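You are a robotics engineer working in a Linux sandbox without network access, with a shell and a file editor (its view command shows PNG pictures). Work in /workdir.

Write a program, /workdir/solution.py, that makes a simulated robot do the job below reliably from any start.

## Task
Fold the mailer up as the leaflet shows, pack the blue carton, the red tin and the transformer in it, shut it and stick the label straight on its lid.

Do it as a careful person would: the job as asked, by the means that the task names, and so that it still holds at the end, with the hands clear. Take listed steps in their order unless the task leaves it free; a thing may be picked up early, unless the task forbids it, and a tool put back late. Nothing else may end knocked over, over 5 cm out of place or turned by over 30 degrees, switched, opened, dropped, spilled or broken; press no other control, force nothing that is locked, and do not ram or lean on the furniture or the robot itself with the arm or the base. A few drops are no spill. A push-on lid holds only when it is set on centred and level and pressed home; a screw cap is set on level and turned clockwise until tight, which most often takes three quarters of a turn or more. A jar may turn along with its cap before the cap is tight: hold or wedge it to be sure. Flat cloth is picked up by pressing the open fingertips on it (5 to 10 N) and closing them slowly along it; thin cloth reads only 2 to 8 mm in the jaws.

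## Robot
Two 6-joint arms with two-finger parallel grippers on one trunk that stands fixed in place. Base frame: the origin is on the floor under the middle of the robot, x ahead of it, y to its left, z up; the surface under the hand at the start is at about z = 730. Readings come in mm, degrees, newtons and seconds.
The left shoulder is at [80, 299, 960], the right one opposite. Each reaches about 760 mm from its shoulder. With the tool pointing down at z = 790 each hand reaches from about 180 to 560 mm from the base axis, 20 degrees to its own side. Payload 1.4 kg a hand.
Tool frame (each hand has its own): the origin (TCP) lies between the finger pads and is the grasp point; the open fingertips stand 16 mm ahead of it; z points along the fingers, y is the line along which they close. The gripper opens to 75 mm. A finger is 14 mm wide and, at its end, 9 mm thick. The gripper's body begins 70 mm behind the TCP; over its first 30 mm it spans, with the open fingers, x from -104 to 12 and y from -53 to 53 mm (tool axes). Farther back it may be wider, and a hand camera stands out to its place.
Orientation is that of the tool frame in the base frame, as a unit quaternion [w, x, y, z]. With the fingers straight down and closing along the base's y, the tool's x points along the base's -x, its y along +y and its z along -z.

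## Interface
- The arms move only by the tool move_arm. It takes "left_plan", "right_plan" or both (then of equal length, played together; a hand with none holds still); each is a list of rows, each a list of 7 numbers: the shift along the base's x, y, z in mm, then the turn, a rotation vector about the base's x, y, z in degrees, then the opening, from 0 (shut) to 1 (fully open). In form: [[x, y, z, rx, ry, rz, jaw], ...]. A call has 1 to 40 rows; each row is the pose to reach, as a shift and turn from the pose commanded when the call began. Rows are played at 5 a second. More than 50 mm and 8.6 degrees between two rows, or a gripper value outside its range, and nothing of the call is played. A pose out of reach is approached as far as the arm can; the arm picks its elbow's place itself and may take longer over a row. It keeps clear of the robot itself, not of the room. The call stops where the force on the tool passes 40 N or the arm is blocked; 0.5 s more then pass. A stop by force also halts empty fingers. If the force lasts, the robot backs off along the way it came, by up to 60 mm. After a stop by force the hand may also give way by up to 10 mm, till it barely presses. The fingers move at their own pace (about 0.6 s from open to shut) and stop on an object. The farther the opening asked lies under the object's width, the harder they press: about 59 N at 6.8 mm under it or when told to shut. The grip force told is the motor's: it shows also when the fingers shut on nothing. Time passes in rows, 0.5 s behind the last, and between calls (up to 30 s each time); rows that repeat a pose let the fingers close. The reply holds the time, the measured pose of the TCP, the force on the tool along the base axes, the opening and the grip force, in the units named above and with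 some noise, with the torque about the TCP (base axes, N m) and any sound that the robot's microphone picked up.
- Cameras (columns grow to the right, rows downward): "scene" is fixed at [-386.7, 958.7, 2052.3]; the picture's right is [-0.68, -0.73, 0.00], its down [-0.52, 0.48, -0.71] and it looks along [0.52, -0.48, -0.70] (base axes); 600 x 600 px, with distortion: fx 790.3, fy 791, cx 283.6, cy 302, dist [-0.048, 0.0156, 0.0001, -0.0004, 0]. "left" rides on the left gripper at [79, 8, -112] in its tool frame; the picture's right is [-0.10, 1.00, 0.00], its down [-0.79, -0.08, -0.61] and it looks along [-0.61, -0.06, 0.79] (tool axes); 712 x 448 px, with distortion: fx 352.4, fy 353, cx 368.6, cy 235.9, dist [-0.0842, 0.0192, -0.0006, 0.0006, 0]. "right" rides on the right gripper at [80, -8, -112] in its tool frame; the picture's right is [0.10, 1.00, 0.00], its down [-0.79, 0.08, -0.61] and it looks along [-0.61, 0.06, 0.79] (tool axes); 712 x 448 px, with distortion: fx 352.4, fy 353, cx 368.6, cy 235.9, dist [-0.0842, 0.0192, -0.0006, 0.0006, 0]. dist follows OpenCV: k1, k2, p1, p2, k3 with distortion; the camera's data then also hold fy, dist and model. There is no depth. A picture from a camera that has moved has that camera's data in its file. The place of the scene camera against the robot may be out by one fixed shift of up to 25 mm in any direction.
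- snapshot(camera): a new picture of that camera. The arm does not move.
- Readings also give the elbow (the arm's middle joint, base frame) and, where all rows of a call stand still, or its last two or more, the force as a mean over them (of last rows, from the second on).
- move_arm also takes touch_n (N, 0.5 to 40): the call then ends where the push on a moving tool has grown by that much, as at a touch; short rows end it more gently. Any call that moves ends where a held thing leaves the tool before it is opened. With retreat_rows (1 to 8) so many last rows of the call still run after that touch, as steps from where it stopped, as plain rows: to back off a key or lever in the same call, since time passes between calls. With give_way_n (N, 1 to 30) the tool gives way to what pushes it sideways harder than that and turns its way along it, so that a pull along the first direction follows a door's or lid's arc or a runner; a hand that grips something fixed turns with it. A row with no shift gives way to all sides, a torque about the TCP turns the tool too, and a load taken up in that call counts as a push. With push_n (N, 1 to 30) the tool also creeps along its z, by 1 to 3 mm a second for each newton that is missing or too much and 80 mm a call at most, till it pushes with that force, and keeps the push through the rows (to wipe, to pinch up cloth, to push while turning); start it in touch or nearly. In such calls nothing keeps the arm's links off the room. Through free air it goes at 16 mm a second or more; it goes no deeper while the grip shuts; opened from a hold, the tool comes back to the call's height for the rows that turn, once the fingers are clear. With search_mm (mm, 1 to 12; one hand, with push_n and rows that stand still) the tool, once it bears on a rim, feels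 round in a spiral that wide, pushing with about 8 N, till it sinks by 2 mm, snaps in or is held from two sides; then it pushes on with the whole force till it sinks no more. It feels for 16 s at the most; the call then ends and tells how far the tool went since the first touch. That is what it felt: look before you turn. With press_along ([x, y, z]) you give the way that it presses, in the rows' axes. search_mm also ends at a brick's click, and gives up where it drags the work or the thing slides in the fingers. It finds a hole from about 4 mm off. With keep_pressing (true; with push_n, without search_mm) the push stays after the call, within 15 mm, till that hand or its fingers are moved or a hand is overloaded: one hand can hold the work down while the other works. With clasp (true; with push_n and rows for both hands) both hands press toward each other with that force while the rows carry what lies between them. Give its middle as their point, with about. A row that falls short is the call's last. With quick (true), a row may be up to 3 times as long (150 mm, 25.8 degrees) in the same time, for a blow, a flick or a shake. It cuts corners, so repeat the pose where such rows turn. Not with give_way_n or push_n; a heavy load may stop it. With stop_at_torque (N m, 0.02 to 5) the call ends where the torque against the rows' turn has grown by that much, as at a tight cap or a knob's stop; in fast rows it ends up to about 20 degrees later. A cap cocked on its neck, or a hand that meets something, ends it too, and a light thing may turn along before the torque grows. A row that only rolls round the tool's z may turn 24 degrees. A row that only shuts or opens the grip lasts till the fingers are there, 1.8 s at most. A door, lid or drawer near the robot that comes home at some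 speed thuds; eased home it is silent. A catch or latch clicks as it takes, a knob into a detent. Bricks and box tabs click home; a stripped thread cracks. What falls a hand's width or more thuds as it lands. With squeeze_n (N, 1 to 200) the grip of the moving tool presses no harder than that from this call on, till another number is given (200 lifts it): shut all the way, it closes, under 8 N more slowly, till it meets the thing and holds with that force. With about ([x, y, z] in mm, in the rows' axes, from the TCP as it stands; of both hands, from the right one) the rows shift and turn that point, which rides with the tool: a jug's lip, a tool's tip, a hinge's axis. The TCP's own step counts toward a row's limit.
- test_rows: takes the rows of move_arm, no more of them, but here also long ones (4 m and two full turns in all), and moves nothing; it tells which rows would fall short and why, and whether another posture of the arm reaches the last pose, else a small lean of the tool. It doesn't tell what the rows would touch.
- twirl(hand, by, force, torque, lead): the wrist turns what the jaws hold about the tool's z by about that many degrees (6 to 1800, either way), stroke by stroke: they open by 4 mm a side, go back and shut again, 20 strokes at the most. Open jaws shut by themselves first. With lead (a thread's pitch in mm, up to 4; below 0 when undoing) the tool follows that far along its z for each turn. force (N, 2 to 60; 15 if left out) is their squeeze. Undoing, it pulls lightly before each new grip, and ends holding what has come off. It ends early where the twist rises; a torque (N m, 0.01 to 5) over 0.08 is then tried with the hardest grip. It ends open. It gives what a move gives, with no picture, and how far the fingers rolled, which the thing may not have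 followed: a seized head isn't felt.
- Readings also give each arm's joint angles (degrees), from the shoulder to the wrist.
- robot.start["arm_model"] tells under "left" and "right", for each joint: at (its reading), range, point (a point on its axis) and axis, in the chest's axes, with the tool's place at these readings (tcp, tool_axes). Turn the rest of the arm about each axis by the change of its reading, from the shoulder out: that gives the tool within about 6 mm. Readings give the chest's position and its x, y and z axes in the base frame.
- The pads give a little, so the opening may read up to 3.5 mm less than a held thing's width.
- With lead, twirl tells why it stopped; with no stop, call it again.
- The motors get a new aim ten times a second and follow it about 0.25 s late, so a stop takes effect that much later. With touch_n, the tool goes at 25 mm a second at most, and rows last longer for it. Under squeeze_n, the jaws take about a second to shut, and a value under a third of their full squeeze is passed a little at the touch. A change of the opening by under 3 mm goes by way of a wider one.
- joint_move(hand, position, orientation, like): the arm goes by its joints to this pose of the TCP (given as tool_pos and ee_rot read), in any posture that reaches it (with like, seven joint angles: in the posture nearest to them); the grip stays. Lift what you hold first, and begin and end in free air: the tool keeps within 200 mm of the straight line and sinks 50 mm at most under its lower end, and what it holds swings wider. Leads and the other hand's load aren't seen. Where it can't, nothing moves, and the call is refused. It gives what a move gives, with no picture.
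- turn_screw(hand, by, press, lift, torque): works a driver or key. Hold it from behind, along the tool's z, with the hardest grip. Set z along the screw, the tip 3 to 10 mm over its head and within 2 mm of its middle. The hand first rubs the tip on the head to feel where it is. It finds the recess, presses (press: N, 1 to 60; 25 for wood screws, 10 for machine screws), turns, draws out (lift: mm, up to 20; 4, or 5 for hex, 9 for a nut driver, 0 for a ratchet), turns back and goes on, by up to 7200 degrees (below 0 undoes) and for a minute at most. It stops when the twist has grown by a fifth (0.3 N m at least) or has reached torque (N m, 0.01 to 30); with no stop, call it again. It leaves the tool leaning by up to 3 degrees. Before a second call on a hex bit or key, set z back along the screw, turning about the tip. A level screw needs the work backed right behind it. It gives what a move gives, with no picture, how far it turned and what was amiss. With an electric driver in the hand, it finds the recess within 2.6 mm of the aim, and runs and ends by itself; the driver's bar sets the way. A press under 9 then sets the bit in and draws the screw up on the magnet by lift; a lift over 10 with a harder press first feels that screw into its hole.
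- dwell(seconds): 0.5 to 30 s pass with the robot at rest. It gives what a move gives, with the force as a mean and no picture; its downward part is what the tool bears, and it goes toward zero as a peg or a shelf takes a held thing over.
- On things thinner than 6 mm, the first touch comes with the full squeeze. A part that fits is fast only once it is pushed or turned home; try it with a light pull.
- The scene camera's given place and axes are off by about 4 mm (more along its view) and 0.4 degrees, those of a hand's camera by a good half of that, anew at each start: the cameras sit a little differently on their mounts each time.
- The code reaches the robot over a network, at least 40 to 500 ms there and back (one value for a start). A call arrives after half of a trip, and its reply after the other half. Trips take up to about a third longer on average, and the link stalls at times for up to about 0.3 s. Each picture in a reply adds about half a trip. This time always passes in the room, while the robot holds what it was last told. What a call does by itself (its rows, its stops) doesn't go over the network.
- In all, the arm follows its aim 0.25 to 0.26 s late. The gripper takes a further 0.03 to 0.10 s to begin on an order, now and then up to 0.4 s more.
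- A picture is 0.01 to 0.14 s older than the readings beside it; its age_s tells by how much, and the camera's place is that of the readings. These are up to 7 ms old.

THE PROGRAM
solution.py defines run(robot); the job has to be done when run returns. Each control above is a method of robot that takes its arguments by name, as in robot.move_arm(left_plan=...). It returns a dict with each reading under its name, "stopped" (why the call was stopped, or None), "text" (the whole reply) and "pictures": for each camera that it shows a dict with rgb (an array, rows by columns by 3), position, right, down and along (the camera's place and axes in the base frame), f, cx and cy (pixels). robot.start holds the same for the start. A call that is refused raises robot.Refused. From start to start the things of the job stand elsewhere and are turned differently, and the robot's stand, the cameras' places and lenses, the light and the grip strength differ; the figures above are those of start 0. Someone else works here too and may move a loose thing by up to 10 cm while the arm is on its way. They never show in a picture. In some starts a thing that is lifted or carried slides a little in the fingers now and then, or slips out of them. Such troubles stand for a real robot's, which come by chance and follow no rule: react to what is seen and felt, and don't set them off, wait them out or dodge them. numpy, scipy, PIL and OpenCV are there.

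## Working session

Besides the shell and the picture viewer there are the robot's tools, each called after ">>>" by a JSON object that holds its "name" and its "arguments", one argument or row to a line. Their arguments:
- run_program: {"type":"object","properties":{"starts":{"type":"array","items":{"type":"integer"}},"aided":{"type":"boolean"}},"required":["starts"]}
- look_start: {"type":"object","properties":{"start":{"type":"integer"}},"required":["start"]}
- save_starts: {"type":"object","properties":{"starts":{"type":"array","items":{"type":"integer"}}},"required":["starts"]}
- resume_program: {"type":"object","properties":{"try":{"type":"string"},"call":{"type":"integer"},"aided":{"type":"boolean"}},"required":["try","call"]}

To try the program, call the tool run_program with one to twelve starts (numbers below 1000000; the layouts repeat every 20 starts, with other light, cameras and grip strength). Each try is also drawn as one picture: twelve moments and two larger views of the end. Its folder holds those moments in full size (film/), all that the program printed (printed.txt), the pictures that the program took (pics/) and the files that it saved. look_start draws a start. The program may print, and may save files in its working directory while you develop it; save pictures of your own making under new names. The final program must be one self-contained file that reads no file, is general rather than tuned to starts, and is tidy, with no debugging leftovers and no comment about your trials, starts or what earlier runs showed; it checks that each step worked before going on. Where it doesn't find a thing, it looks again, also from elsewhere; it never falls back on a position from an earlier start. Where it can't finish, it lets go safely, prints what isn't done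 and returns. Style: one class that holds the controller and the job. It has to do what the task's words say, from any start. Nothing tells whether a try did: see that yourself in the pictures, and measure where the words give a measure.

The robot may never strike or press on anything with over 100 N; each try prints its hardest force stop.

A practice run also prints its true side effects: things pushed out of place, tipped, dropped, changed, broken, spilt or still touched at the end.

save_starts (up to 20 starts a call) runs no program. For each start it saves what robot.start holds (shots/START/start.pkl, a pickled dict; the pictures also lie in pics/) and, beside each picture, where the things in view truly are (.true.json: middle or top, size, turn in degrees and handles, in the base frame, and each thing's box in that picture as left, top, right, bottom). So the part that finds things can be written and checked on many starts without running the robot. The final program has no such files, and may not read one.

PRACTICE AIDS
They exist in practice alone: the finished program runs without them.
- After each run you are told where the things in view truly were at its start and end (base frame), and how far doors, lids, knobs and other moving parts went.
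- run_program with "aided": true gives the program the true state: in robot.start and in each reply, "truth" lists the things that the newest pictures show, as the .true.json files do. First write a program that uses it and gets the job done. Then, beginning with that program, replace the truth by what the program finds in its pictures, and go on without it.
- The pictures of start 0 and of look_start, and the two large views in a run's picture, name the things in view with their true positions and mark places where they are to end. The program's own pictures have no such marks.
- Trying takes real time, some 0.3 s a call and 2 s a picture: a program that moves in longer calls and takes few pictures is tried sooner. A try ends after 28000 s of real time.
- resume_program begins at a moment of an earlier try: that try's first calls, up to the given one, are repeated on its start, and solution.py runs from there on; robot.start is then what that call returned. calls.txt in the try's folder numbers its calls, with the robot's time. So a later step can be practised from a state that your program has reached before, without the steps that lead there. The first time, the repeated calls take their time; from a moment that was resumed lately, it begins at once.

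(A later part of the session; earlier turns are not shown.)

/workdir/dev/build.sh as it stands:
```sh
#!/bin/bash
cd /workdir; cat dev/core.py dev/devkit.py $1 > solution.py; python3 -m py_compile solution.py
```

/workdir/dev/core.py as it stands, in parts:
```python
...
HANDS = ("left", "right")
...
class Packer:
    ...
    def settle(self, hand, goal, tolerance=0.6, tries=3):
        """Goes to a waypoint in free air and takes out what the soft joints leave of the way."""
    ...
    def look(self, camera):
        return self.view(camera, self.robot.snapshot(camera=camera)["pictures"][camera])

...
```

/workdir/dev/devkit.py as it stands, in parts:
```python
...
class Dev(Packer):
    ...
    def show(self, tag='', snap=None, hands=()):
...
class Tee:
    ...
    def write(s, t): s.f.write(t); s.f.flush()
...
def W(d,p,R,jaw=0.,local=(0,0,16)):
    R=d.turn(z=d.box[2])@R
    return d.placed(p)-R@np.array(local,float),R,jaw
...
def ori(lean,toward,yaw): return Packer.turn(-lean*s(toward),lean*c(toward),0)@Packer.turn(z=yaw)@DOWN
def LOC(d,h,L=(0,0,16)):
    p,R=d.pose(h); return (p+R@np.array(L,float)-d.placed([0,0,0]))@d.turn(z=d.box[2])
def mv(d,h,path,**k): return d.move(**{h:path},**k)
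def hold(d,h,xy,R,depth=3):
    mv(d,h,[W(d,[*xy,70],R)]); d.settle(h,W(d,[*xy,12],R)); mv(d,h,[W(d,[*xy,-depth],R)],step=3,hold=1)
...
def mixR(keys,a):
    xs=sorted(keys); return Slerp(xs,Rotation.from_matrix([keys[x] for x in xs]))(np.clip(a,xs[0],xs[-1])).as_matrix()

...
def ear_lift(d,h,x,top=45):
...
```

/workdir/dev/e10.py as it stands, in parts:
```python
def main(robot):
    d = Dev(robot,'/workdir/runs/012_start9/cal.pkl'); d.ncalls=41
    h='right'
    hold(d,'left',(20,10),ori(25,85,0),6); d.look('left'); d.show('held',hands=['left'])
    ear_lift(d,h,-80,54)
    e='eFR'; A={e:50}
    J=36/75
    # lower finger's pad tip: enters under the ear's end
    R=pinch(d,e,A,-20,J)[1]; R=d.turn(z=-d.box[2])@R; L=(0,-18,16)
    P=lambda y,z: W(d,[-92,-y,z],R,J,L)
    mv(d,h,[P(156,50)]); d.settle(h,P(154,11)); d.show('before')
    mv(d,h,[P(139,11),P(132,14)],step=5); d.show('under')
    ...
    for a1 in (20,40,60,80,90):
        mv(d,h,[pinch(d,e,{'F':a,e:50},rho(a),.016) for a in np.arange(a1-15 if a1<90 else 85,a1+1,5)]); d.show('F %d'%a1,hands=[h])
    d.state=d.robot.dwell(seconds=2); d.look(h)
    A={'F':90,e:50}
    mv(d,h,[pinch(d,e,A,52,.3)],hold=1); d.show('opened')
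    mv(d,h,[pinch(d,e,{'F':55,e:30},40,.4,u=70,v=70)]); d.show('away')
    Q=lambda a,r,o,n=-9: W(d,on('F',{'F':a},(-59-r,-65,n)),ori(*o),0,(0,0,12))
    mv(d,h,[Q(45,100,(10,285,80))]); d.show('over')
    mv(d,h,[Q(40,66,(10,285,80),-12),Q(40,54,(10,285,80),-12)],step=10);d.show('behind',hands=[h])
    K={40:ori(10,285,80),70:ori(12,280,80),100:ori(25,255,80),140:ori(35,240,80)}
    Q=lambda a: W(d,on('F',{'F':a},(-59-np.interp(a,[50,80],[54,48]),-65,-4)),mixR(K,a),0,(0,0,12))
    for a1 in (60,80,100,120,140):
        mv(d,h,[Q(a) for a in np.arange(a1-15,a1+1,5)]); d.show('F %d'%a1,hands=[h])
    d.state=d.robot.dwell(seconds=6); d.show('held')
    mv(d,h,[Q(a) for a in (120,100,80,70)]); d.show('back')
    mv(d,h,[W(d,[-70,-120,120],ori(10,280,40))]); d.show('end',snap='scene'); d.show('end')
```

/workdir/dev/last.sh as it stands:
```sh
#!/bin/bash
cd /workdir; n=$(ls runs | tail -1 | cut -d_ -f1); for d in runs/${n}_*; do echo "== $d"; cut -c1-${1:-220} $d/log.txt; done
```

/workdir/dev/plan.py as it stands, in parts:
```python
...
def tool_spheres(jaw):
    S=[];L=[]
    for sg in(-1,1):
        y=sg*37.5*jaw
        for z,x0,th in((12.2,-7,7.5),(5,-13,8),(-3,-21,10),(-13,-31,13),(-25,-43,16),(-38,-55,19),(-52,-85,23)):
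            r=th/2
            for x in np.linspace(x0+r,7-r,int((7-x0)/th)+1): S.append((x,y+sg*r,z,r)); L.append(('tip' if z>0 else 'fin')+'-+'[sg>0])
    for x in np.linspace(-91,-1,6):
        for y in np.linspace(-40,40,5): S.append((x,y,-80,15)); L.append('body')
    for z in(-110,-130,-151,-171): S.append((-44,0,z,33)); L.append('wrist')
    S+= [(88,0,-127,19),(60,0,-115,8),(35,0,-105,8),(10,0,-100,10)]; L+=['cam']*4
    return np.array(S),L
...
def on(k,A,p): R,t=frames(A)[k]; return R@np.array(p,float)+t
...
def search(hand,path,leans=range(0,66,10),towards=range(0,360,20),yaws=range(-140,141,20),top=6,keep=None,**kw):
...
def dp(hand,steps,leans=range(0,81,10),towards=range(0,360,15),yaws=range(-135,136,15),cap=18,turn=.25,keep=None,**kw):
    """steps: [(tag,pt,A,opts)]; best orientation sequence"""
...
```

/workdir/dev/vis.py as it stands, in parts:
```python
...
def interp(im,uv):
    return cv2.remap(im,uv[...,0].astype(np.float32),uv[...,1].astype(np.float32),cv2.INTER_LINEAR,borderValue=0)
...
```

>>> {"name": "resume_program", "arguments": {
  "try": "012_start9",
  "call": 41,
  "aided": true
}}

```text
start 9: the program ran to its end; ended at 109 s after 33 calls; force stops 0; side effects: spares box is still touched; picture: runs/026_start9/film.png
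truly, at the start (base frame, mm): mailer middle [324.0, 65.0, 742.0], turned -90.0 degrees; blue carton middle [545.0, 303.0, 752.0], turned 91.0 degrees; mailer inside top [328.0, 65.0, 744.0], turned -90.0 degrees; red tin middle [370.0, 329.0, 751.0], turned -144.0 degrees; transformer middle [545.0, 369.0, 752.0], turned 177.0 degrees; label middle [492.0, -210.0, 816.0], turned -90.0 degrees; mailer right front ear middle [237.0, -51.0, 742.0], turned to -0.0 degrees (shut 90.0, open 0.0); mailer right outer wall middle [324.0, -58.0, 742.0], turned to 0.0 degrees (shut 90.0, open 0.0); mailer right wall top middle [324.0, -90.0, 742.0], turned to -0.0 degrees (shut 90.0, open 0.0); mailer right inner wall middle [324.0, -122.0, 742.0], turned to -0.0 degrees (shut 90.0, open 0.0); mailer left inner wall middle [324.0, 252.0, 742.0], turned to -0.0 degrees (shut 90.0, open 0.0); mailer front wall middle [236.0, 65.0, 742.0], turned to 0.0 degrees (shut 90.0, open 0.0); mailer left wall top middle [324.0, 220.0, 742.0], turned to -0.0 degrees (shut 90.0, open 0.0); mailer right back ear middle [411.0, -51.0, 742.0], turned to 0.0 degrees (shut 90.0, open 0.0); mailer left outer wall middle [324.0, 187.0, 742.0], turned to 0.0 degrees (shut 90.0, open 0.0); packing board middle [394.0, 65.0, 735.0], turned -90.0 degrees
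truly, at the end (base frame, mm): mailer middle [329.0, 56.0, 742.0], turned -89.0 degrees; blue carton middle [545.0, 303.0, 752.0], turned 91.0 degrees; mailer inside top [333.0, 56.0, 744.0], turned -89.0 degrees; red tin middle [370.0, 329.0, 751.0], turned -144.0 degrees; transformer middle [545.0, 369.0, 752.0], turned 177.0 degrees; label middle [492.0, -210.0, 816.0], turned -90.0 degrees; packing board middle [394.0, 65.0, 735.0], turned -90.0 degrees; mailer back wall middle [417.0, 58.0, 743.0], turned to 0.1 degrees (shut 90.0, open 0.0); mailer right front ear middle [250.0, -56.0, 766.0], turned to 35.1 degrees (shut 90.0, open 0.0); mailer front wall middle [242.0, 55.0, 752.0], turned to 18.6 degrees (shut 90.0, open 0.0); mailer left outer wall middle [327.0, 179.0, 743.0], turned to 0.6 degrees (shut 90.0, open 0.0); mailer left back ear middle [414.0, 174.0, 743.0], turned to 1.3 degrees (shut 90.0, open 0.0); mailer left wall top middle [326.0, 211.0, 743.0], turned to -0.0 degrees (shut 90.0, open 0.0); mailer right outer wall middle [330.0, -66.0, 743.0], turned to 0.0 degrees (shut 90.0, open 0.0); mailer left front ear middle [242.0, 171.0, 751.0], turned to 0.1 degrees (shut 90.0, open 0.0); mailer right back ear middle [417.0, -58.0, 743.0], turned to 0.1 degrees (shut 90.0, open 0.0)
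truly, parts that move: mailer right front ear turns from 90 (shut) to 0 (open) degrees: -0 at the start, -0 to 66.9 on the way, 35.1 at the end; mailer right outer wall turns from 90 (shut) to 0 (open) degrees: 0 at the start, 0 to 0.1 on the way, 0 at the end; mailer right wall top turns from 90 (shut) to 0 (open) degrees: -0 at the start, -0 to -0 on the way, -0 at the end; mailer right inner wall turns from 90 (shut) to 0 (open) degrees: -0 at the start, -0 to -0 on the way, -0 at the end; mailer left inner wall turns from 90 (shut) to 0 (open) degrees: -0 at the start, -0 to -0 on the way, -0 at the end; mailer front wall turns from 90 (shut) to 0 (open) degrees: 0 at the start, 0 to 41.1 on the way, 18.6 at the end; mailer left wall top turns from 90 (shut) to 0 (open) degrees: -0 at the start, -0 to -0 on the way, -0 at the end; mailer right back ear turns from 90 (shut) to 0 (open) degrees: 0 at the start, 0 to 0.1 on the way, 0.1 at the end
```

```bash
cd /workdir; dev/last.sh
```

```text
== runs/026_start9
held #48 M(324,65,742) y0 t0  l lag[ 1.2  0.5 -9.1] F[-0.1  7.9 18. ]
z0=0.6 push [ -80.3 -143.7    1.1] #55 
ear up #56 M(324,64,742) y0 t0 eFR=46.3
released #57 eFR=18.6
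before #61 
under #62 eFR=22.6
lifted #63 eFR=46.6
pinched w2.0 g56 #64 M(323,64,742) y0 t0 F=1.9 eFR=51.2 r lag[1.2 0.  0.1] F[-1.3 -0.9  3.3]
F 20 #65 M(324,61,744) y0 t1 F=5.1 B=1.3 eFR=50.3 r lag[6.5 5.4 5.1] F[-4.   0.9 -4.2]
F 40 #66 M(325,59,745) y0 t2 F=13.9 B=2.5 eFR=51.6 r lag[12.7  5.3  3.2] F[-7.9  1.4 -5.7]
F 60 #67 M(326,59,745) y0 t2 F=24 eFR=56.1 r lag[16.9  5.  -0.9] F[-7.7  0.3 -2.8]
F 80 #68 M(328,57,745) y1 t2 F=35.9 B=0.3 eFR=60 eBL=1.6 oL=2 r lag[19.6  4.  -8.1] F[-8.  -2.  -0.9]
F 90 #69 F=40.8 eFR=63.2 r lag[ 21.1   2.4 -13.5] F[-10.6  -0.5   1. ]
opened #72 M(329,57,742) y1 t0 F=22.7 eFR=66.9 oL=0.6
away #73 M(329,56,742) y1 t0 F=18.6 eFR=35.1
   ! 109.3 right SHORT: row 16 (row 16: the arm would meet the robot's body; short by 3.0 mm and 4.0 degrees)
ABORT #74  l lag[-3.1  8.6 -9.8] F[ 1.6  3.4 12.8] r lag[0. 0. 0.] F[ 0.9  1.  -0.6]
Traceback (most recent call last):
  File "solution.py", line 474, in run
    try: main(robot)
  File "solution.py", line 535, in main
    mv(d,h,[Q(45,100,(10,285,80))]); d.show('over')
  File "solution.py", line 486, in mv
    def mv(d,h,path,**k): return d.move(**{h:path},**k)
  File "solution.py", line 163, in move
    if not self.play(rows[:40], **options):
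  File "solution.py", line 443, in play
    if not ok and getattr(self,'strict',True) and 'touch_n' not in o: self.show('ABORT', hands=HANDS); raise RuntimeError('stop')
RuntimeError: stop

real 64 s
```

```bash
cd /workdir; python3 - <<'E'
s=open('dev/e10.py').read()
s=s.replace('.016','.05').replace("ori(25,85,0),6)","ori(25,85,0),10)")
s=s.replace("mv(d,h,[Q(45,100,(10,285,80))])","mv(d,h,[W(d,[-100,-80,90],ori(10,285,80))])").replace("[Q(40,66,(10,285,80),-12),Q(40,54,(10,285,80),-12)]","[W(d,[-110,-65,60],ori(10,285,80)),W(d,[-110,-65,28],ori(10,285,80))]")
open('dev/e10.py','w').write(s)
E
dev/build.sh dev/e10.py
```

```text
(no output)
```

>>> {"name": "resume_program", "arguments": {
  "try": "012_start9",
  "call": 41,
  "aided": true
}}

```text
start 9: the program ran to its end; ended at 132 s after 44 calls; force stops 0; side effects: spares box is still touched; picture: runs/027_start9/film.png
truly, at the start (base frame, mm): mailer middle [324.0, 65.0, 742.0], turned -90.0 degrees; blue carton middle [545.0, 303.0, 752.0], turned 91.0 degrees; mailer inside top [328.0, 65.0, 744.0], turned -90.0 degrees; red tin middle [370.0, 329.0, 751.0], turned -144.0 degrees; transformer middle [545.0, 369.0, 752.0], turned 177.0 degrees; label middle [492.0, -210.0, 816.0], turned -90.0 degrees; mailer right front ear middle [237.0, -51.0, 742.0], turned to -0.0 degrees (shut 90.0, open 0.0); mailer right outer wall middle [324.0, -58.0, 742.0], turned to 0.0 degrees (shut 90.0, open 0.0); mailer right wall top middle [324.0, -90.0, 742.0], turned to -0.0 degrees (shut 90.0, open 0.0); mailer right inner wall middle [324.0, -122.0, 742.0], turned to -0.0 degrees (shut 90.0, open 0.0); mailer left inner wall middle [324.0, 252.0, 742.0], turned to -0.0 degrees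 (shut 90.0, open 0.0); mailer front wall middle [236.0, 65.0, 742.0], turned to 0.0 degrees (shut 90.0, open 0.0); mailer left wall top middle [324.0, 220.0, 742.0], turned to -0.0 degrees (shut 90.0, open 0.0); mailer right back ear middle [411.0, -51.0, 742.0], turned to 0.0 degrees (shut 90.0, open 0.0); mailer left outer wall middle [324.0, 187.0, 742.0], turned to 0.0 degrees (shut 90.0, open 0.0); packing board middle [394.0, 65.0, 735.0], turned -90.0 degrees
truly, at the end (base frame, mm): mailer middle [325.0, 60.0, 742.0], turned -89.0 degrees; blue carton middle [545.0, 302.0, 752.0], turned 91.0 degrees; mailer inside top [329.0, 60.0, 744.0], turned -89.0 degrees; red tin middle [370.0, 328.0, 751.0], turned -144.0 degrees; transformer middle [545.0, 368.0, 752.0], turned 177.0 degrees; label middle [492.0, -211.0, 816.0], turned -90.0 degrees; packing board middle [394.0, 64.0, 735.0], turned -90.0 degrees; mailer back wall middle [414.0, 61.0, 743.0], turned to 0.0 degrees (shut 90.0, open 0.0); mailer front wall middle [239.0, 58.0, 752.0], turned to 19.2 degrees (shut 90.0, open 0.0); mailer right front ear middle [247.0, -53.0, 766.0], turned to 34.8 degrees (shut 90.0, open 0.0); mailer left outer wall middle [323.0, 182.0, 743.0], turned to 0.1 degrees (shut 90.0, open 0.0); mailer left back ear middle [410.0, 177.0, 743.0], turned to 0.0 degrees (shut 90.0, open 0.0); mailer right outer wall middle [327.0, -63.0, 743.0], turned to 0.0 degrees (shut 90.0, open 0.0); mailer left wall top middle [323.0, 215.0, 743.0], turned to -0.0 degrees (shut 90.0, open 0.0); mailer left front ear middle [238.0, 174.0, 752.0], turned to 0.0 degrees (shut 90.0, open 0.0); mailer right back ear middle [414.0, -55.0, 743.0], turned to 0.0 degrees (shut 90.0, open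 0.0)
truly, parts that move: mailer right front ear turns from 90 (shut) to 0 (open) degrees: -0 at the start, -0 to 64.2 on the way, 34.8 at the end; mailer right outer wall turns from 90 (shut) to 0 (open) degrees: 0 at the start, 0 to 0 on the way, 0 at the end; mailer right wall top turns from 90 (shut) to 0 (open) degrees: -0 at the start, -0 to -0 on the way, -0 at the end; mailer right inner wall turns from 90 (shut) to 0 (open) degrees: -0 at the start, -0 to -0 on the way, -0 at the end; mailer left inner wall turns from 90 (shut) to 0 (open) degrees: -0 at the start, -0 to -0 on the way, -0 at the end; mailer front wall turns from 90 (shut) to 0 (open) degrees: 0 at the start, 0 to 42.7 on the way, 19.2 at the end; mailer left wall top turns from 90 (shut) to 0 (open) degrees: -0 at the start, -0 to -0 on the way, -0 at the end; mailer right back ear turns from 90 (shut) to 0 (open) degrees: 0 at the start, 0 to 0 on the way, 0 at the end
```

```bash
cd /workdir; dev/last.sh
```

```text
== runs/027_start9
held #48 M(324,65,742) y0 t0  l lag[  1.7   0.8 -11.9] F[ 2.1 10.4 27.6]
z0=0.7 push [ -80.6 -143.9    1.2] #55 M(324,64,742) y0 t0 
ear up #56 eFR=46.7
released #57 eFR=18.8
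before #62 
under #63 eFR=23
lifted #64 eFR=45.9
pinched w4.6 g0 #65 eFR=50.5 r lag[0.1 1.2 0.9] F[-1.6 -0.2  2.1]
F 20 #66 M(323,63,742) y0 t0 F=7.2 eFR=51.5 r lag[2.4 4.3 4.3] F[-1.7 -0.3 -0.3]
F 40 #67 M(324,63,742) y0 t0 F=17.2 r lag[8.6 5.2 4.9] F[-2.3  1.2 -2.9]
F 60 #68 M(325,61,742) y1 t0 F=26.6 eFR=56.8 r lag[11.6  5.5  1.3] F[-7.8 -0.2 -2.9]
F 80 #69 M(326,61,742) y1 t0 F=37.2 eFR=61.1 r lag[14.4  3.8 -5.5] F[-8.6 -1.2  0.4]
F 90 #70 F=42.4 eFR=64.2 r lag[15.6  1.9 -9.5] F[-9.4 -2.   0.6]
opened #73 F=23.1
away #74 F=19.3 eFR=34.8
over #75 M(326,60,742) y1 t0 
behind #76  r lag[ 1.  -0.2 -1.2] F[0.5 0.1 1.7]
F 60 #77  r lag[-0.4  0.2  1.6] F[ 1.5  2.4 -1.1]
F 80 #78  r lag[0.9 1.1 0.2] F[ 1.5  3.3 -1.9]
F 100 #79  r lag[ 0.7  1.3 -0.5] F[ 1.9  2.4 -1.7]
F 120 #80  r lag[ 1.4 -0.5  0.4] F[-0.3  1.3  0. ]
F 140 #81  r lag[ 1.2 -0.4 -1.1] F[0.3 0.7 2.1]
held #82 M(325,60,742) y1 t0 
back #83 
end #85 
end #85 
real 95 s
```

```bash
cd /workdir; cat > dev/p6.py <<'E'
import sys; sys.path.insert(0,'dev')
from plan import *
for hand,g in(('right',-1),):
  e='eF'+'RL'[g>0]
  for jaw in(0,.6,1):
   for u in (40,):
    print('jaw',jaw,u)
    loc=(0,g*(37.5*jaw+(3.75 if jaw else 0)),12.2)
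    dp(hand,[(phi,on('F',{'F':phi},(-59-u-min(8,phi/10),g*83,-6 if jaw else -9)),{'F':phi,e:50}) for phi in(19,35,50,70,90)],jaw=jaw,local=loc,work={'F':-1,e:-1},keep=lambda G:s(G[1])*g>-.3 and G[0]>20,leans=range(30,71,5),towards=range(220,340,10),yaws=range(-60,91,15))
E
time python3 dev/p6.py 2>&1 | tail -32
```

```text
jaw 0 40
   19 (40, 270, -45) eFR -6 F 1 board 1
   35 (40, 260, -45) eFR 0 shelf 0 F 1
   50 (45, 260, -45) F 2 eFR 3 shelf 6
   70 (45, 250, -45) eFR 6 F 7 shelf 9
   90 (45, 240, -45) F 10 eFR 10 shelf 12
jaw 0.6 40
   19 (45, 270, -30) eFR 2 shelf 6 F 6
   35 (55, 270, -30) eFR 6 shelf 7 F 8
   50 (55, 260, -45) eFR 8 F 8 iR 14
   70 (60, 250, -45) eFR 11 shelf 12 F 12
   90 (60, 250, -45) eFR 11 F 13 joint 19
jaw 1 40
   19 (50, 260, -45) eFR 3 F 6 iR 6
   35 (55, 250, -45) eFR 6 F 7 shelf 8
   50 (60, 250, -45) eFR 10 F 10 shelf 12
   70 (60, 250, -45) eFR 11 F 12 joint 17
   90 (60, 250, -45) eFR 11 F 13 joint 19
real	0m10.598s
user	0m9.662s
sys	0m1.284s
```

```bash
cd /workdir; cat > dev/p6.py <<'E'
import sys; sys.path.insert(0,'dev')
from plan import *
for hand,g in(('right',-1),('left',1)):
  e='eF'+'RL'[g>0]
  for u in (20,30,40):
    print(hand,u)
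    loc=(0,g*41.2,12.2)
    search(hand,[(np.array([-59-u,g*92,5.5]),{'F':10,e:25})],jaw=1,local=loc,work={'F':-1,e:-1},top=3,leans=range(40,81,5),towards=range(220,340,10) if g<0 else range(30,150,10),yaws=range(-70,71,10))
E
time python3 dev/p6.py 2>&1 | tail -32
```

```text
right 20
   (80, 290, 20) oR 2 tR 2 eFR 3
   (80, 290, 30) eFR 2 oR 3 tR 3
   (75, 290, 20) eFR 2 oR 7 tR 8
right 30
   (80, 290, 20) eFR 2 oR 2 tR 4
   (70, 290, 10) oR 1 eFR 2 boardf 5
   (75, 290, 20) eFR 1 oR 7 shelf 8
right 40
   (70, 290, 10) oR 1 shelf 1 eFR 3
   (70, 300, 20) eFR -0 oR 1 boardf 5
   (80, 290, 20) shelf -0 oR 2 eFR 3
left 20
   (70, 70, -20) eFL 0 board 5 iL 7
   (70, 70, -30) eFL -1 joint 8 F 11
   (70, 80, 0) shelf -1 board -1 oL 1
left 30
   (70, 70, -20) eFL -1 board 4 shelf 5
   (65, 70, -10) eFL -1 oL 7 shelf 8
   (55, 110, 50) eFL -2 iL 1 shelf 3
left 40
   (50, 120, 70) eFL 0 joint 1 boardf 2
   (50, 120, 60) eFL -0 shelf 1 joint 1
   (55, 100, 40) iL -0 eFL -0 shelf 3
real	0m6.669s
user	0m6.132s
sys	0m0.733s
```

```bash
cd /workdir; cat > dev/p6.py <<'E'
import sys; sys.path.insert(0,'dev')
from plan import *
hand,g='right',-1;e='eFR'
loc=(0,g*41.2,12.2)
U_=lambda phi:np.interp(phi,[15,60],[28,48])
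oth=('left',(10,10,2.6),ori(25,85,0),0)
dp(hand,[(phi,on('F',{'F':phi},(-59-U_(phi),g*81,-4.5)),{'F':phi,e:20}) for phi in(20,35,50,65,80,95,110,125,140)],jaw=1,local=loc,work={'F':-1,e:-1},other=oth,cap=12,keep=lambda G:s(G[1])*g>-.3 and G[0]>20,leans=range(30,81,5),towards=range(200,320,10),yaws=range(-70,71,10))
E
time python3 dev/p6.py 2>&1 | tail -32
```

```text
   20 (55, 250, -50) eFR -1 iR 2 shelf 3
   35 (55, 250, -50) eFR 4 F 4 shelf 9
   50 (55, 240, -50) eFR 5 F 8 shelf 8
   65 (55, 230, -50) eFR 6 joint 8 shelf 9
   80 (55, 230, -50) eFR 7 joint 11 F 11
   95 (55, 230, -50) eFR 9 F 12 joint 14
   110 (55, 230, -50) eFR 10 F 12 joint 17
   125 (55, 230, -50) eFR 11 F 13 joint 21
   140 (55, 230, -50) eFR 13 F 13 shelf 16
real	0m20.573s
user	0m13.805s
sys	0m7.043s
```

```bash
cd /workdir; cat > dev/p6.py <<'E'
import sys; sys.path.insert(0,'dev')
from plan import *
hand,g='right',-1;e='eFR'
loc=(0,g*41.2,12.2)
oth=('left',(-30,10,2.6),ori(25,85,0),0)
for u in (28,34):
  dp(hand,[(phi,on('F',{'F':phi},(-59-u-max(0,phi-30)/4,g*81,-4.5)),{'F':phi,e:35}) for phi in(18,30,45,60,75,90)],jaw=1,local=loc,work={'F':-1,e:-1},other=oth,cap=12,keep=lambda G:G[2]>-15,leans=range(55,86,5),towards=range(260,311,5),yaws=range(-10,41,10))
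E
time python3 dev/p6.py 2>&1 | tail -32
```

```text
   18 (65, 285, 0) oR 0 eFR 1 shelf 4
   30 (65, 280, -10) shelf 0 eFR 1 oR 1
   45 (70, 280, -10) eFR -2 shelf 3 oR 4
   60 (60, 265, -10) eFR -8 shelf -7 F 8
   75 (60, 260, -10) shelf -5 eFR -4 F 8
   90 (60, 260, -10) eFR -1 shelf 2 F 8
   18 (60, 290, 0) eFR -1 oR 3 F 4
   30 (65, 285, -10) oR -1 eFR 1 tR 1
   45 (75, 280, -10) eFR -2 shelf -0 iR 1
   60 (55, 260, -10) eFR -7 shelf -0 F 7
   75 (55, 260, -10) eFR -3 F 7 shelf 9
   90 (55, 260, -10) eFR 3 F 7 shelf 16
real	0m6.401s
user	0m4.867s
sys	0m1.864s
```

```bash
cd /workdir; cat > dev/e11.py <<'E'
def main(robot):
    d = Dev(robot,'/workdir/runs/012_start9/cal.pkl')
    h='right'
    hold(d,'left',(-10,10),ori(35,110,-60),10); d.look('left'); d.show('held',hands=['left'])
    ear_lift(d,h,80,48)
    K={0:ori(70,230,-10),30:ori(72,265,15),50:ori(78,270,30),70:ori(78,270,30)}
    L=(0,-37.5,16)
    P=lambda x,y,z: W(d,[x,y,z],K[0],1,L)
    mv(d,h,[W(d,[84,-160,110],ori(30,230,-10),1),P(80,-152,60)]); d.look(h); d.settle(h,P(80,-152,10)); d.show('before %s'%LOC(d,h,L),hands=[h])
    mv(d,h,[P(88,-135,9),P(98,-105,8.5)],step=6); d.show('under ear %s'%LOC(d,h,L),hands=[h])
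    for y in (-97,-90,-84,-78):
        mv(d,h,[P(100,y,8.5)],step=4); d.show('y %s'%LOC(d,h,L),hands=[h])
    Q=lambda a: W(d,on('B',{'B':a},(102,-78,0)),mixR(K,a),1,L)
    for a1 in (25,40,55,70):
        mv(d,h,[Q(a) for a in np.arange(a1-10,a1+1,5)],hold=1); d.show('B %d %s'%(a1,LOC(d,h,L)),hands=HANDS)
    d.look('scene'); d.look(h)
    for a1 in (55,40,25):
        mv(d,h,[Q(a) for a in np.arange(a1+10,a1-1,-5)],hold=1); d.show('B %d %s'%(a1,LOC(d,h,L)),hands=[h])
E
dev/build.sh dev/e11.py
```

```text
(no output)
```

>>> {"name": "resume_program", "arguments": {
  "try": "012_start9",
  "call": 41,
  "aided": true
}}

```text
start 9: the program ran to its end; ended at 66 s after 6 calls; force stops 1, the hardest at 54 N; side effects: spares box is still touched; picture: runs/028_start9/film.png
truly, at the start (base frame, mm): mailer middle [324.0, 65.0, 742.0], turned -90.0 degrees; blue carton middle [545.0, 303.0, 752.0], turned 91.0 degrees; mailer inside top [328.0, 65.0, 744.0], turned -90.0 degrees; red tin middle [370.0, 329.0, 751.0], turned -144.0 degrees; transformer middle [545.0, 369.0, 752.0], turned 177.0 degrees; label middle [492.0, -210.0, 816.0], turned -90.0 degrees; mailer right front ear middle [237.0, -51.0, 742.0], turned to -0.0 degrees (shut 90.0, open 0.0); mailer right outer wall middle [324.0, -58.0, 742.0], turned to 0.0 degrees (shut 90.0, open 0.0); mailer right wall top middle [324.0, -90.0, 742.0], turned to -0.0 degrees (shut 90.0, open 0.0); mailer right inner wall middle [324.0, -122.0, 742.0], turned to -0.0 degrees (shut 90.0, open 0.0); mailer left inner wall middle [324.0, 252.0, 742.0], turned to -0.0 degrees (shut 90.0, open 0.0); mailer front wall middle [236.0, 65.0, 742.0], turned to 0.0 degrees (shut 90.0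, open 0.0); mailer left wall top middle [324.0, 220.0, 742.0], turned to -0.0 degrees (shut 90.0, open 0.0); mailer right back ear middle [411.0, -51.0, 742.0], turned to 0.0 degrees (shut 90.0, open 0.0); mailer left outer wall middle [324.0, 187.0, 742.0], turned to 0.0 degrees (shut 90.0, open 0.0); packing board middle [394.0, 65.0, 735.0], turned -90.0 degrees
truly, at the end (base frame, mm): mailer middle [324.0, 65.0, 742.0], turned -90.0 degrees; blue carton middle [545.0, 303.0, 752.0], turned 91.0 degrees; mailer inside top [328.0, 65.0, 744.0], turned -90.0 degrees; red tin middle [370.0, 329.0, 751.0], turned -144.0 degrees; transformer middle [545.0, 369.0, 752.0], turned 177.0 degrees; label middle [492.0, -210.0, 816.0], turned -90.0 degrees; mailer front wall middle [237.0, 64.0, 743.0], turned to 0.1 degrees (shut 90.0, open 0.0); packing board middle [394.0, 65.0, 735.0], turned -90.0 degrees; mailer back wall middle [412.0, 65.0, 743.0], turned to 0.0 degrees (shut 90.0, open 0.0); mailer left outer wall middle [324.0, 187.0, 743.0], turned to 0.0 degrees (shut 90.0, open 0.0); mailer left front ear middle [237.0, 181.0, 743.0], turned to 0.0 degrees (shut 90.0, open 0.0); mailer left wall top middle [324.0, 219.0, 743.0], turned to -0.0 degrees (shut 90.0, open 0.0); mailer left back ear middle [411.0, 181.0, 743.0], turned to 0.0 degrees (shut 90.0, open 0.0); mailer right outer wall middle [324.0, -58.0, 743.0], turned to 0.0 degrees (shut 90.0, open 0.0); mailer right front ear middle [238.0, -52.0, 743.0], turned to 0.0 degrees (shut 90.0, open 0.0); mailer right back ear middle [411.0, -51.0, 743.0], turned to 0.0 degrees (shut 90.0, open 0.0)
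truly, parts that move: mailer right front ear turns from 90 (shut) to 0 (open) degrees: -0 at the start, -0 to -0 on the way, 0 at the end; mailer right outer wall turns from 90 (shut) to 0 (open) degrees: 0 at the start, 0 to 0 on the way, 0 at the end; mailer right wall top turns from 90 (shut) to 0 (open) degrees: -0 at the start, -0 to -0 on the way, -0 at the end; mailer right inner wall turns from 90 (shut) to 0 (open) degrees: -0 at the start, -0 to -0 on the way, -0 at the end; mailer left inner wall turns from 90 (shut) to 0 (open) degrees: -0 at the start, -0 to -0 on the way, -0 at the end; mailer front wall turns from 90 (shut) to 0 (open) degrees: 0 at the start, 0 to 0.1 on the way, 0.1 at the end; mailer left wall top turns from 90 (shut) to 0 (open) degrees: -0 at the start, -0 to -0 on the way, -0 at the end; mailer right back ear turns from 90 (shut) to 0 (open) degrees: 0 at the start, 0 to 0 on the way, 0 at the end
```

```bash
cd /workdir; dev/last.sh
```

```text
== runs/028_start9
   ! 66.3 stops so far: 1, the hardest at 54 N | stopped in row 7 (left hand): the force on the tool passed its limit at 54 N (the readings are from after the stop); the commanded pose is now the measured one
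ABORT #47 M(324,65,742) y0 t0  l lag[0. 0. 0.] F[0.  0.4 5.8] r lag[-2.5  0.2 -2.7] F[0.1 0.3 0.2]
e "solution.py", line 474, in run
    try: main(robot)
  File "solution.py", line 516, in main
    hold(d,'left',(-10,10),ori(35,110,-60),10); d.look('left'); d.show('held',hands=['left'])
  File "solution.py", line 488, in hold
    mv(d,h,[W(d,[*xy,70],R)]); d.settle(h,W(d,[*xy,12],R)); mv(d,h,[W(d,[*xy,-depth],R)],step=3,hold=1)
  File "solution.py", line 486, in mv
    def mv(d,h,path,**k): return d.move(**{h:path},**k)
  File "solution.py", line 163, in move
    if not self.play(rows[:40], **options):
  File "solution.py", line 443, in play
    if not ok and getattr(self,'strict',True) and 'touch_n' not in o: self.show('ABORT', hands=HANDS); raise RuntimeError('stop')
RuntimeError: stop

real 6 s
```

```bash
cd /workdir; cat >> dev/devkit.py <<'E'
def hold(d,h,xy,R,force=26,z=2.6,over=80):
    L=min(((x,y,16) for x in(-6,7) for y in(-7.5,7.5)),key=lambda p:(R@p)[2])
    P=lambda z:W(d,[*xy,z],R,0,L)
    mv(d,h,[P(over),P(z+20)]); mv(d,h,[P(z+5)],step=8,hold=1); f0=d.state[h+'_wrist_force'][2]
    depth=3
    for _ in range(4):
        mv(d,h,[P(z-depth)],step=3,hold=1); f=d.state[h+'_wrist_force'][2]
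        if f>force-4: break
        depth+=min(4,(force-f)/4.5)
    print('hold depth %.1f f %.1f f0 %.1f'%(depth,f,f0))
E
sed -i "s/ori(35,110,-60),10)/ori(35,110,-60))/" dev/e11.py; dev/build.sh dev/e11.py
```

```text
(no output)
```

>>> {"name": "resume_program", "arguments": {
  "try": "012_start9",
  "call": 41,
  "aided": true
}}

```text
start 9: the program ran to its end; ended at 102 s after 32 calls; force stops 0; side effects: spares box is still touched; spares box right back ear is still touched; picture: runs/029_start9/film.png
truly, at the start (base frame, mm): mailer middle [324.0, 65.0, 742.0], turned -90.0 degrees; blue carton middle [545.0, 303.0, 752.0], turned 91.0 degrees; mailer inside top [328.0, 65.0, 744.0], turned -90.0 degrees; red tin middle [370.0, 329.0, 751.0], turned -144.0 degrees; transformer middle [545.0, 369.0, 752.0], turned 177.0 degrees; label middle [492.0, -210.0, 816.0], turned -90.0 degrees; mailer right front ear middle [237.0, -51.0, 742.0], turned to -0.0 degrees (shut 90.0, open 0.0); mailer right outer wall middle [324.0, -58.0, 742.0], turned to 0.0 degrees (shut 90.0, open 0.0); mailer right wall top middle [324.0, -90.0, 742.0], turned to -0.0 degrees (shut 90.0, open 0.0); mailer right inner wall middle [324.0, -122.0, 742.0], turned to -0.0 degrees (shut 90.0, open 0.0); mailer left inner wall middle [324.0, 252.0, 742.0], turned to -0.0 degrees (shut 90.0, open 0.0); mailer front wall middle [236.0, 65.0, 742.0], turned to 0.0 degrees (shut 90.0, open 0.0); mailer left wall top middle [324.0, 220.0, 742.0], turned to -0.0 degrees (shut 90.0, open 0.0); mailer right back ear middle [411.0, -51.0, 742.0], turned to 0.0 degrees (shut 90.0, open 0.0); mailer left outer wall middle [324.0, 187.0, 742.0], turned to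 0.0 degrees (shut 90.0, open 0.0); packing board middle [394.0, 65.0, 735.0], turned -90.0 degrees
truly, at the end (base frame, mm): mailer middle [328.0, 65.0, 742.0], turned -88.0 degrees; blue carton middle [545.0, 303.0, 752.0], turned 91.0 degrees; mailer inside top [332.0, 65.0, 744.0], turned -88.0 degrees; red tin middle [370.0, 329.0, 751.0], turned -144.0 degrees; transformer middle [545.0, 369.0, 752.0], turned 177.0 degrees; label middle [492.0, -210.0, 816.0], turned -90.0 degrees; mailer right back ear middle [418.0, -2.0, 760.0], turned to 138.4 degrees (shut 90.0, open 0.0); mailer front wall middle [240.0, 61.0, 743.0], turned to 0.0 degrees (shut 90.0, open 0.0); packing board middle [394.0, 65.0, 735.0], turned -90.0 degrees; mailer back wall middle [416.0, 69.0, 742.0], turned to 0.0 degrees (shut 90.0, open 0.0); mailer right outer wall middle [333.0, -57.0, 743.0], turned to 0.1 degrees (shut 90.0, open 0.0); mailer left outer wall middle [323.0, 187.0, 743.0], turned to 0.1 degrees (shut 90.0, open 0.0); mailer right lid wing middle [508.0, -31.0, 742.0], turned to 0.0 degrees (shut 90.0, open 0.0); mailer right wall top middle [335.0, -90.0, 743.0], turned to -0.0 degrees (shut 90.0, open 0.0); mailer left front ear middle [237.0, 177.0, 743.0], turned to 0.0 degrees (shut 90.0, open 0.0); mailer lid middle [502.0, 72.0, 742.0], turned to -0.0 degrees (shut 90.0, open 0.0)
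truly, parts that move: mailer right front ear turns from 90 (shut) to 0 (open) degrees: -0 at the start, -0 to 0.1 on the way, 0.1 at the end; mailer right outer wall turns from 90 (shut) to 0 (open) degrees: 0 at the start, 0 to 0.1 on the way, 0.1 at the end; mailer right wall top turns from 90 (shut) to 0 (open) degrees: -0 at the start, -0 to -0 on the way, -0 at the end; mailer right inner wall turns from 90 (shut) to 0 (open) degrees: -0 at the start, -0 to -0 on the way, -0 at the end; mailer left inner wall turns from 90 (shut) to 0 (open) degrees: -0 at the start, -0 to -0 on the way, -0 at the end; mailer front wall turns from 90 (shut) to 0 (open) degrees: 0 at the start, 0 to 0 on the way, 0 at the end; mailer left wall top turns from 90 (shut) to 0 (open) degrees: -0 at the start, -0 to -0 on the way, -0 at the end; mailer right back ear turns from 90 (shut) to 0 (open) degrees: 0 at the start, 0 to 138.4 on the way, 138.4 at the end
```

```bash
cd /workdir; dev/last.sh
```

```text
== runs/029_start9
hold depth 6.2 f 27.3 f0 1.6
held #47 M(324,65,742) y0 t0  l lag[ 1.5  0.1 -5.2] F[-4.3  9.2 27.3]
z0=0.8 push [  79.6 -143.6    0.7] #53 M(324,64,742) y0 t0 
ear up #54 eBR=40.5
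released #55 eBR=15.2
before [  79.9 -152.6   10. ] #59  r lag[-0.2  0.1 -0.5] F[-0.3  0.8  1.6]
under ear [  99.6 -108.     8.5] #60 M(325,64,742) y0 t0 eBR=38.3 r lag[-1.7  2.6  0.3] F[-4.  -7.2  5.3]
y [ 102.6 -102.6    8.4] #61 eBR=47.4 r lag[-2.6  5.   0.5] F[ -5.9 -11.4   8.7]
y [104.1 -98.8   8. ] #62 B=0.8 eBR=52.2 r lag[-4.2  7.9  1.1] F[-13.  -19.5  15.1]
y [106.1 -96.2   8.1] #63 M(326,64,742) y1 t0 lid=-0.8 eBR=57.5 r lag[-6.2 11.1  1.2] F[-13.1 -22.2  15.8]
y [109.7 -91.5   8.2] #64 M(328,65,742) y2 t0 B=0 lid=-0 eBR=73.5 r lag[-9.9 12.1  1.3] F[-10.2 -20.2  12.2]
B 25 [111.5 -85.3  12.6] #65 eBR=120 l lag[-1.8  0.4 -5.1] F[-4.7 10.  24. ] r lag[-12.7   5.3   6.7] F[ 2.1 -3.9 -0.5]
B 40 [100.5 -80.4  25.1] #66 B=0.9 eBR=118 l lag[-1.8  0.5 -5.2] F[-3.8  9.1 22.3] r lag[-7.4  1.4  3.4] F[ 1.5 -1.9 -0.8]
B 55 [ 89.2 -79.4  32.6] #67 eBR=114 l lag[-1.8  0.5 -5.2] F[-3.5  9.7 22.8] r lag[-4.4  0.5  3.4] F[ 2.2 -0.7 -2.1]
B 70 [ 78.3 -79.9  39.5] #68 eBR=109 l lag[-1.8  0.7 -5.3] F[-4.2  8.7 23. ] r lag[-3.2  1.2  2.1] F[ 2.  -0.7 -3.1]
B 55 [ 84.2 -78.2  37.7] #71 B=0 eBR=116 r lag[ 0.5  0.3 -1.9] F[-2.6 -1.6  2.1]
B 40 [ 91.5 -77.3  31. ] #72 eBR=121 r lag[ 1.3  0.  -3.2] F[-0.2  0.2  2.4]
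B 25 [ 96.  -76.2  21. ] #73 eBR=138 r lag[ 2.7 -1.  -2.9] F[ 0.8 -0.3  1.6]
real 61 s
```

```bash
cd /workdir; cat > dev/e12.py <<'E'
def main(robot):
    d = Dev(robot,'/workdir/runs/027_start9/s74.pkl'); d.box=d.box+[1.5,-4.5,1]
    h='right'
    K={19:ori(50,260,-45),35:ori(55,250,-45),60:ori(55,240,-50),140:ori(55,230,-50)}
    L=(0,-37.5,16)
    P=lambda x,y,z: W(d,[x,y,z],K[19],1,L)
    mv(d,h,[P(-95,-150,70),P(-95,-150,20)]); d.look(h); d.settle(h,P(-97,-130,10)); d.show('before %s'%LOC(d,h,L),hands=[h])
    for y in (-105,-92,-84):
        mv(d,h,[P(-99,y,9.5)],step=5); d.show('y %s'%LOC(d,h,L),hands=[h])
    Q=lambda a: W(d,on('F',{'F':a},(-59-np.interp(a,[20,60],[42,48]),-80,0)),mixR(K,a),1,L)
    for a1 in (35,50,65,80,95,110,125,140):
        mv(d,h,[Q(a) for a in np.arange(a1-10,a1+1,5)],hold=1); d.show('F %d %s'%(a1,LOC(d,h,L)),hands=HANDS)
        if a1==80: d.look('scene'); d.look(h)
    for a1 in (125,110,95,80,65):
        mv(d,h,[Q(a) for a in np.arange(a1+10,a1-1,-5)],hold=1); d.show('F %d %s'%(a1,LOC(d,h,L)),hands=[h])
E
dev/build.sh dev/e12.py
```

```text
(no output)
```

>>> {"name": "resume_program", "arguments": {
  "try": "027_start9",
  "call": 74,
  "aided": true
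}}

```text
start 9: the program ran to its end; ended at 110 s after 3 calls; force stops 1, the hardest at 43 N; side effects: packing board is still touched; spares box is still touched; picture: runs/030_start9/film.png
truly, at the start (base frame, mm): mailer middle [324.0, 65.0, 742.0], turned -90.0 degrees; blue carton middle [545.0, 303.0, 752.0], turned 91.0 degrees; mailer inside top [328.0, 65.0, 744.0], turned -90.0 degrees; red tin middle [370.0, 329.0, 751.0], turned -144.0 degrees; transformer middle [545.0, 369.0, 752.0], turned 177.0 degrees; label middle [492.0, -210.0, 816.0], turned -90.0 degrees; mailer right front ear middle [237.0, -51.0, 742.0], turned to -0.0 degrees (shut 90.0, open 0.0); mailer right outer wall middle [324.0, -58.0, 742.0], turned to 0.0 degrees (shut 90.0, open 0.0); mailer right wall top middle [324.0, -90.0, 742.0], turned to -0.0 degrees (shut 90.0, open 0.0); mailer right inner wall middle [324.0, -122.0, 742.0], turned to -0.0 degrees (shut 90.0, open 0.0); mailer left inner wall middle [324.0, 252.0, 742.0], turned to -0.0 degrees (shut 90.0, open 0.0); mailer front wall middle [236.0, 65.0, 742.0], turned to 0.0 degrees (shut 90.0, open 0.0); mailer left wall top middle [324.0, 220.0, 742.0], turned to -0.0 degrees (shut 90.0, open 0.0); mailer right back ear middle [411.0, -51.0, 742.0], turned to 0.0 degrees (shut 90.0, open 0.0); mailer left outer wall middle [324.0, 187.0, 742.0], turned to 0.0 degrees (shut 90.0, open 0.0); packing board middle [394.0, 65.0, 735.0], turned -90.0 degrees
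truly, at the end (base frame, mm): mailer middle [326.0, 61.0, 742.0], turned -89.0 degrees; blue carton middle [545.0, 303.0, 752.0], turned 91.0 degrees; mailer inside top [330.0, 61.0, 744.0], turned -89.0 degrees; red tin middle [370.0, 329.0, 751.0], turned -144.0 degrees; transformer middle [545.0, 369.0, 752.0], turned 177.0 degrees; label middle [492.0, -210.0, 816.0], turned -90.0 degrees; mailer right front ear middle [243.0, -52.0, 761.0], turned to 34.7 degrees (shut 90.0, open 0.0); packing board middle [394.0, 65.0, 735.0], turned -90.0 degrees; mailer back wall middle [414.0, 62.0, 742.0], turned to 0.0 degrees (shut 90.0, open 0.0); mailer right outer wall middle [328.0, -62.0, 743.0], turned to 0.0 degrees (shut 90.0, open 0.0); mailer right wall top middle [329.0, -94.0, 743.0], turned to -0.0 degrees (shut 90.0, open 0.0); mailer right inner wall middle [329.0, -126.0, 743.0], turned to -0.0 degrees (shut 90.0, open 0.0); mailer front wall middle [238.0, 59.0, 747.0], turned to 8.1 degrees (shut 90.0, open 0.0); mailer left outer wall middle [324.0, 183.0, 743.0], turned to 0.0 degrees (shut 90.0, open 0.0); mailer left back ear middle [410.0, 178.0, 743.0], turned to 0.0 degrees (shut 90.0, open 0.0); mailer left wall top middle [323.0, 215.0, 743.0], turned to -0.0 degrees (shut 90.0, open 0.0)
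truly, parts that move: mailer right front ear turns from 90 (shut) to 0 (open) degrees: -0 at the start, -0 to 65.5 on the way, 34.7 at the end; mailer right outer wall turns from 90 (shut) to 0 (open) degrees: 0 at the start, 0 to 0 on the way, 0 at the end; mailer right wall top turns from 90 (shut) to 0 (open) degrees: -0 at the start, -0 to -0 on the way, -0 at the end; mailer right inner wall turns from 90 (shut) to 0 (open) degrees: -0 at the start, -0 to -0 on the way, -0 at the end; mailer left inner wall turns from 90 (shut) to 0 (open) degrees: -0 at the start, -0 to -0 on the way, -0 at the end; mailer front wall turns from 90 (shut) to 0 (open) degrees: 0 at the start, 0 to 23.8 on the way, 8.1 at the end; mailer left wall top turns from 90 (shut) to 0 (open) degrees: -0 at the start, -0 to -0 on the way, -0 at the end; mailer right back ear turns from 90 (shut) to 0 (open) degrees: 0 at the start, 0 to 0 on the way, 0 at the end
```

```bash
cd /workdir; dev/last.sh
```

```text
== runs/030_start9
   ! 110.2 stops so far: 1, the hardest at 43 N | stopped in row 2 (right hand): the force on the tool passed its limit at 43 N (the readings are from after the stop); the commanded pose is now the measured one
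ABORT #77 F=8.1 l lag[  0.2   5.6 -15.4] F[1.4 3.4 7.5] r lag[0. 0. 0.] F[ 0.  -1.9  5.9]
Traceback (most recent call last):
  File "solution.py", line 474, in run
    try: main(robot)
  File "solution.py", line 529, in main
    mv(d,h,[P(-95,-150,70),P(-95,-150,20)]); d.look(h); d.settle(h,P(-97,-130,10)); d.show('before %s'%LOC(d,h,L),hands=[h])
  File "solution.py", line 189, in settle
    self.move(**{hand: [goal]}, hold=1)
  File "solution.py", line 163, in move
    if not self.play(rows[:40], **options):
  File "solution.py", line 443, in play
    if not ok and getattr(self,'strict',True) and 'touch_n' not in o: self.show('ABORT', hands=HANDS); raise RuntimeError('stop')
RuntimeError: stop

real 4 s
```

```bash
cd /workdir; python3 - <<'E'
s=open('dev/plan.py').read()
s=s.replace("    for z in(-110,","    for x in(-99,7):\n        for y in(-48,48):\n            for z in(-75,-95): S.append((x,y,z,6)); L.append('body')\n    for z in(-110,")
open('dev/plan.py','w').write(s)
E
cat > dev/p4.py <<'E'
import sys; sys.path.insert(0,'dev')
from plan import *
LAY2=[(365,50),(365,175),(425,55)]
def best(tag,hand,pts,states,**kw):
    print(tag)
    for p in pts:
        print(p,end=''); search(hand,[((*p,2.6),A,dict(other=o)) for A,o in states],top=1,leans=range(10,56,10),towards=range(40,181,20) if hand=='left' else range(180,321,20),work={'floor':1},goods=True,lay=LAY2,**kw)
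for y in(-30,-55):
  oF=lambda phi,o:('right',on('F',{'F':phi},(-117,y,0))+[-7,0,-4],ori(*o),0)
  best('F push y=%d'%y,'left',[(0,10),(0,40),(15,25),(15,60)],[({'F':p,'B':85},oF(p,o)) for p,o in((0,(2,180,90)),(60,(10,260,90)),(100,(30,240,80)),(135,(40,230,80)))])
E
time python3 dev/p4.py 2>&1 | tail -42
```

```text
F push y=-30
(0, 10)   (30, 40, 0) flap -13 lid -13 B -12
(0, 40)   (40, 120, 0) wL -6 eFL 0 lid 0
(15, 25)   (50, 100, -100) wL -12 arm -6 F -4
(15, 60)   (30, 100, 100) eFL 2 wL 4 joint 5
F push y=-55
(0, 10)   (40, 120, 0) wL -9 lid -4 eFL -1
(0, 40)   (50, 120, -40) F -4 eFL -2 wL 4
(15, 25)   (50, 120, -40) wL -8 lid -8 eFL -7
(15, 60)   (40, 140, 0) wL 4 F 6 eFL 7
real	0m16.463s
user	0m11.019s
sys	0m5.515s
```

```bash
cd /workdir; cat > dev/p7.py <<'E'
import sys; sys.path.insert(0,'dev')
from plan import *
for hp,ho in(((15,20,2.6),(30,85,0)),):
  oth=('left',hp,ori(*ho),0)
  for y in(-25,-50):
    print('F pad push y',y)
    st=[]
    for phi in(10,40,70,100,120,140):
        jaw=np.interp(phi,[60,110],[1,.3])
        st.append((phi,on('F',{'F':phi},(-59-np.interp(phi,[70,100],[58.5,50]),y,0))+[-4.5,0,-3 if phi<80 else 3],{'F':phi,'eFR':30},dict(jaw=jaw,local=(0,37.5*jaw+3.75,12.2))))
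    dp('right',st,work={'F':-1},other=oth,cap=14,keep=lambda G:G[2]==90 or G[2]==75,leans=range(0,41,5),towards=range(180,361,15),yaws=(75,90))
for hand,g in(('right',-1),('left',1)):
  print('B hook',hand)
  e='eB'+'RL'[g>0]
  dp(hand,[(phi,on('B',{'B':phi},(110,g*83,-13 if phi<80 else -10)),{'B':phi,e:50 if phi<80 else 30,'F':85}) for phi in(28,45,70,90,115,140)],local=(0,0,12),work={'B':-1,e:-1},goods=True,keep=lambda G:s(G[1])*g>.3,leans=range(30,71,5),yaws=range(-60,61,15),cap=12)
E
time python3 dev/p7.py 2>&1 | tail -42
```

```text
F pad push y -25
   10 (35, 270, 90) F 9 floor 13 shelf 15
   40 (35, 255, 90) F 13 shelf 15 arm 35
   70 (35, 255, 90) F 13 arm 29 shelf 38
   100 (35, 255, 90) F 13 arm 29 eFR 42
   120 (35, 255, 90) F 15 arm 24 eFR 42
   140 (35, 255, 90) arm 13 F 14 eFR 43
F pad push y -50
   10 (25, 270, 90) F 9 floor 13 shelf 15
   40 (25, 270, 90) F 13 arm 23 shelf 28
   70 (25, 270, 90) F 13 arm 24 eFR 29
   100 (25, 270, 90) F 12 arm 26 eFR 29
   120 (25, 270, 90) F 15 arm 21 eFR 36
   140 (25, 270, 90) arm 13 F 14 eFR 32
B hook right
   28 (55, 255, 45) eBR 1 B 2 wR 2
   45 (65, 270, 45) wR 0 B 7 eBR 8
   70 (70, 270, 30) wR 3 feeder 10 eBR 10
   90 (70, 270, 30) wR 8 B 10 lid 10
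   115 (70, 270, 30) lid 10 wR 11 B 13
   140 (70, 270, 30) lid 11 wR 11 eBR 15
B hook left
   28 (55, 105, 15) wL 0 goods 2 eBL 3
   45 (60, 105, 15) wL 4 eBL 4 B 5
   70 (70, 105, 15) wL 7 goods 8 eBL 8
   90 (70, 105, 15) wL 6 B 9 eBL 9
   115 (65, 105, 15) eBL 10 B 11 wL 11
   140 (65, 105, 15) lid 11 wL 12 eBL 12
real	0m7.610s
user	0m7.225s
sys	0m0.600s
```

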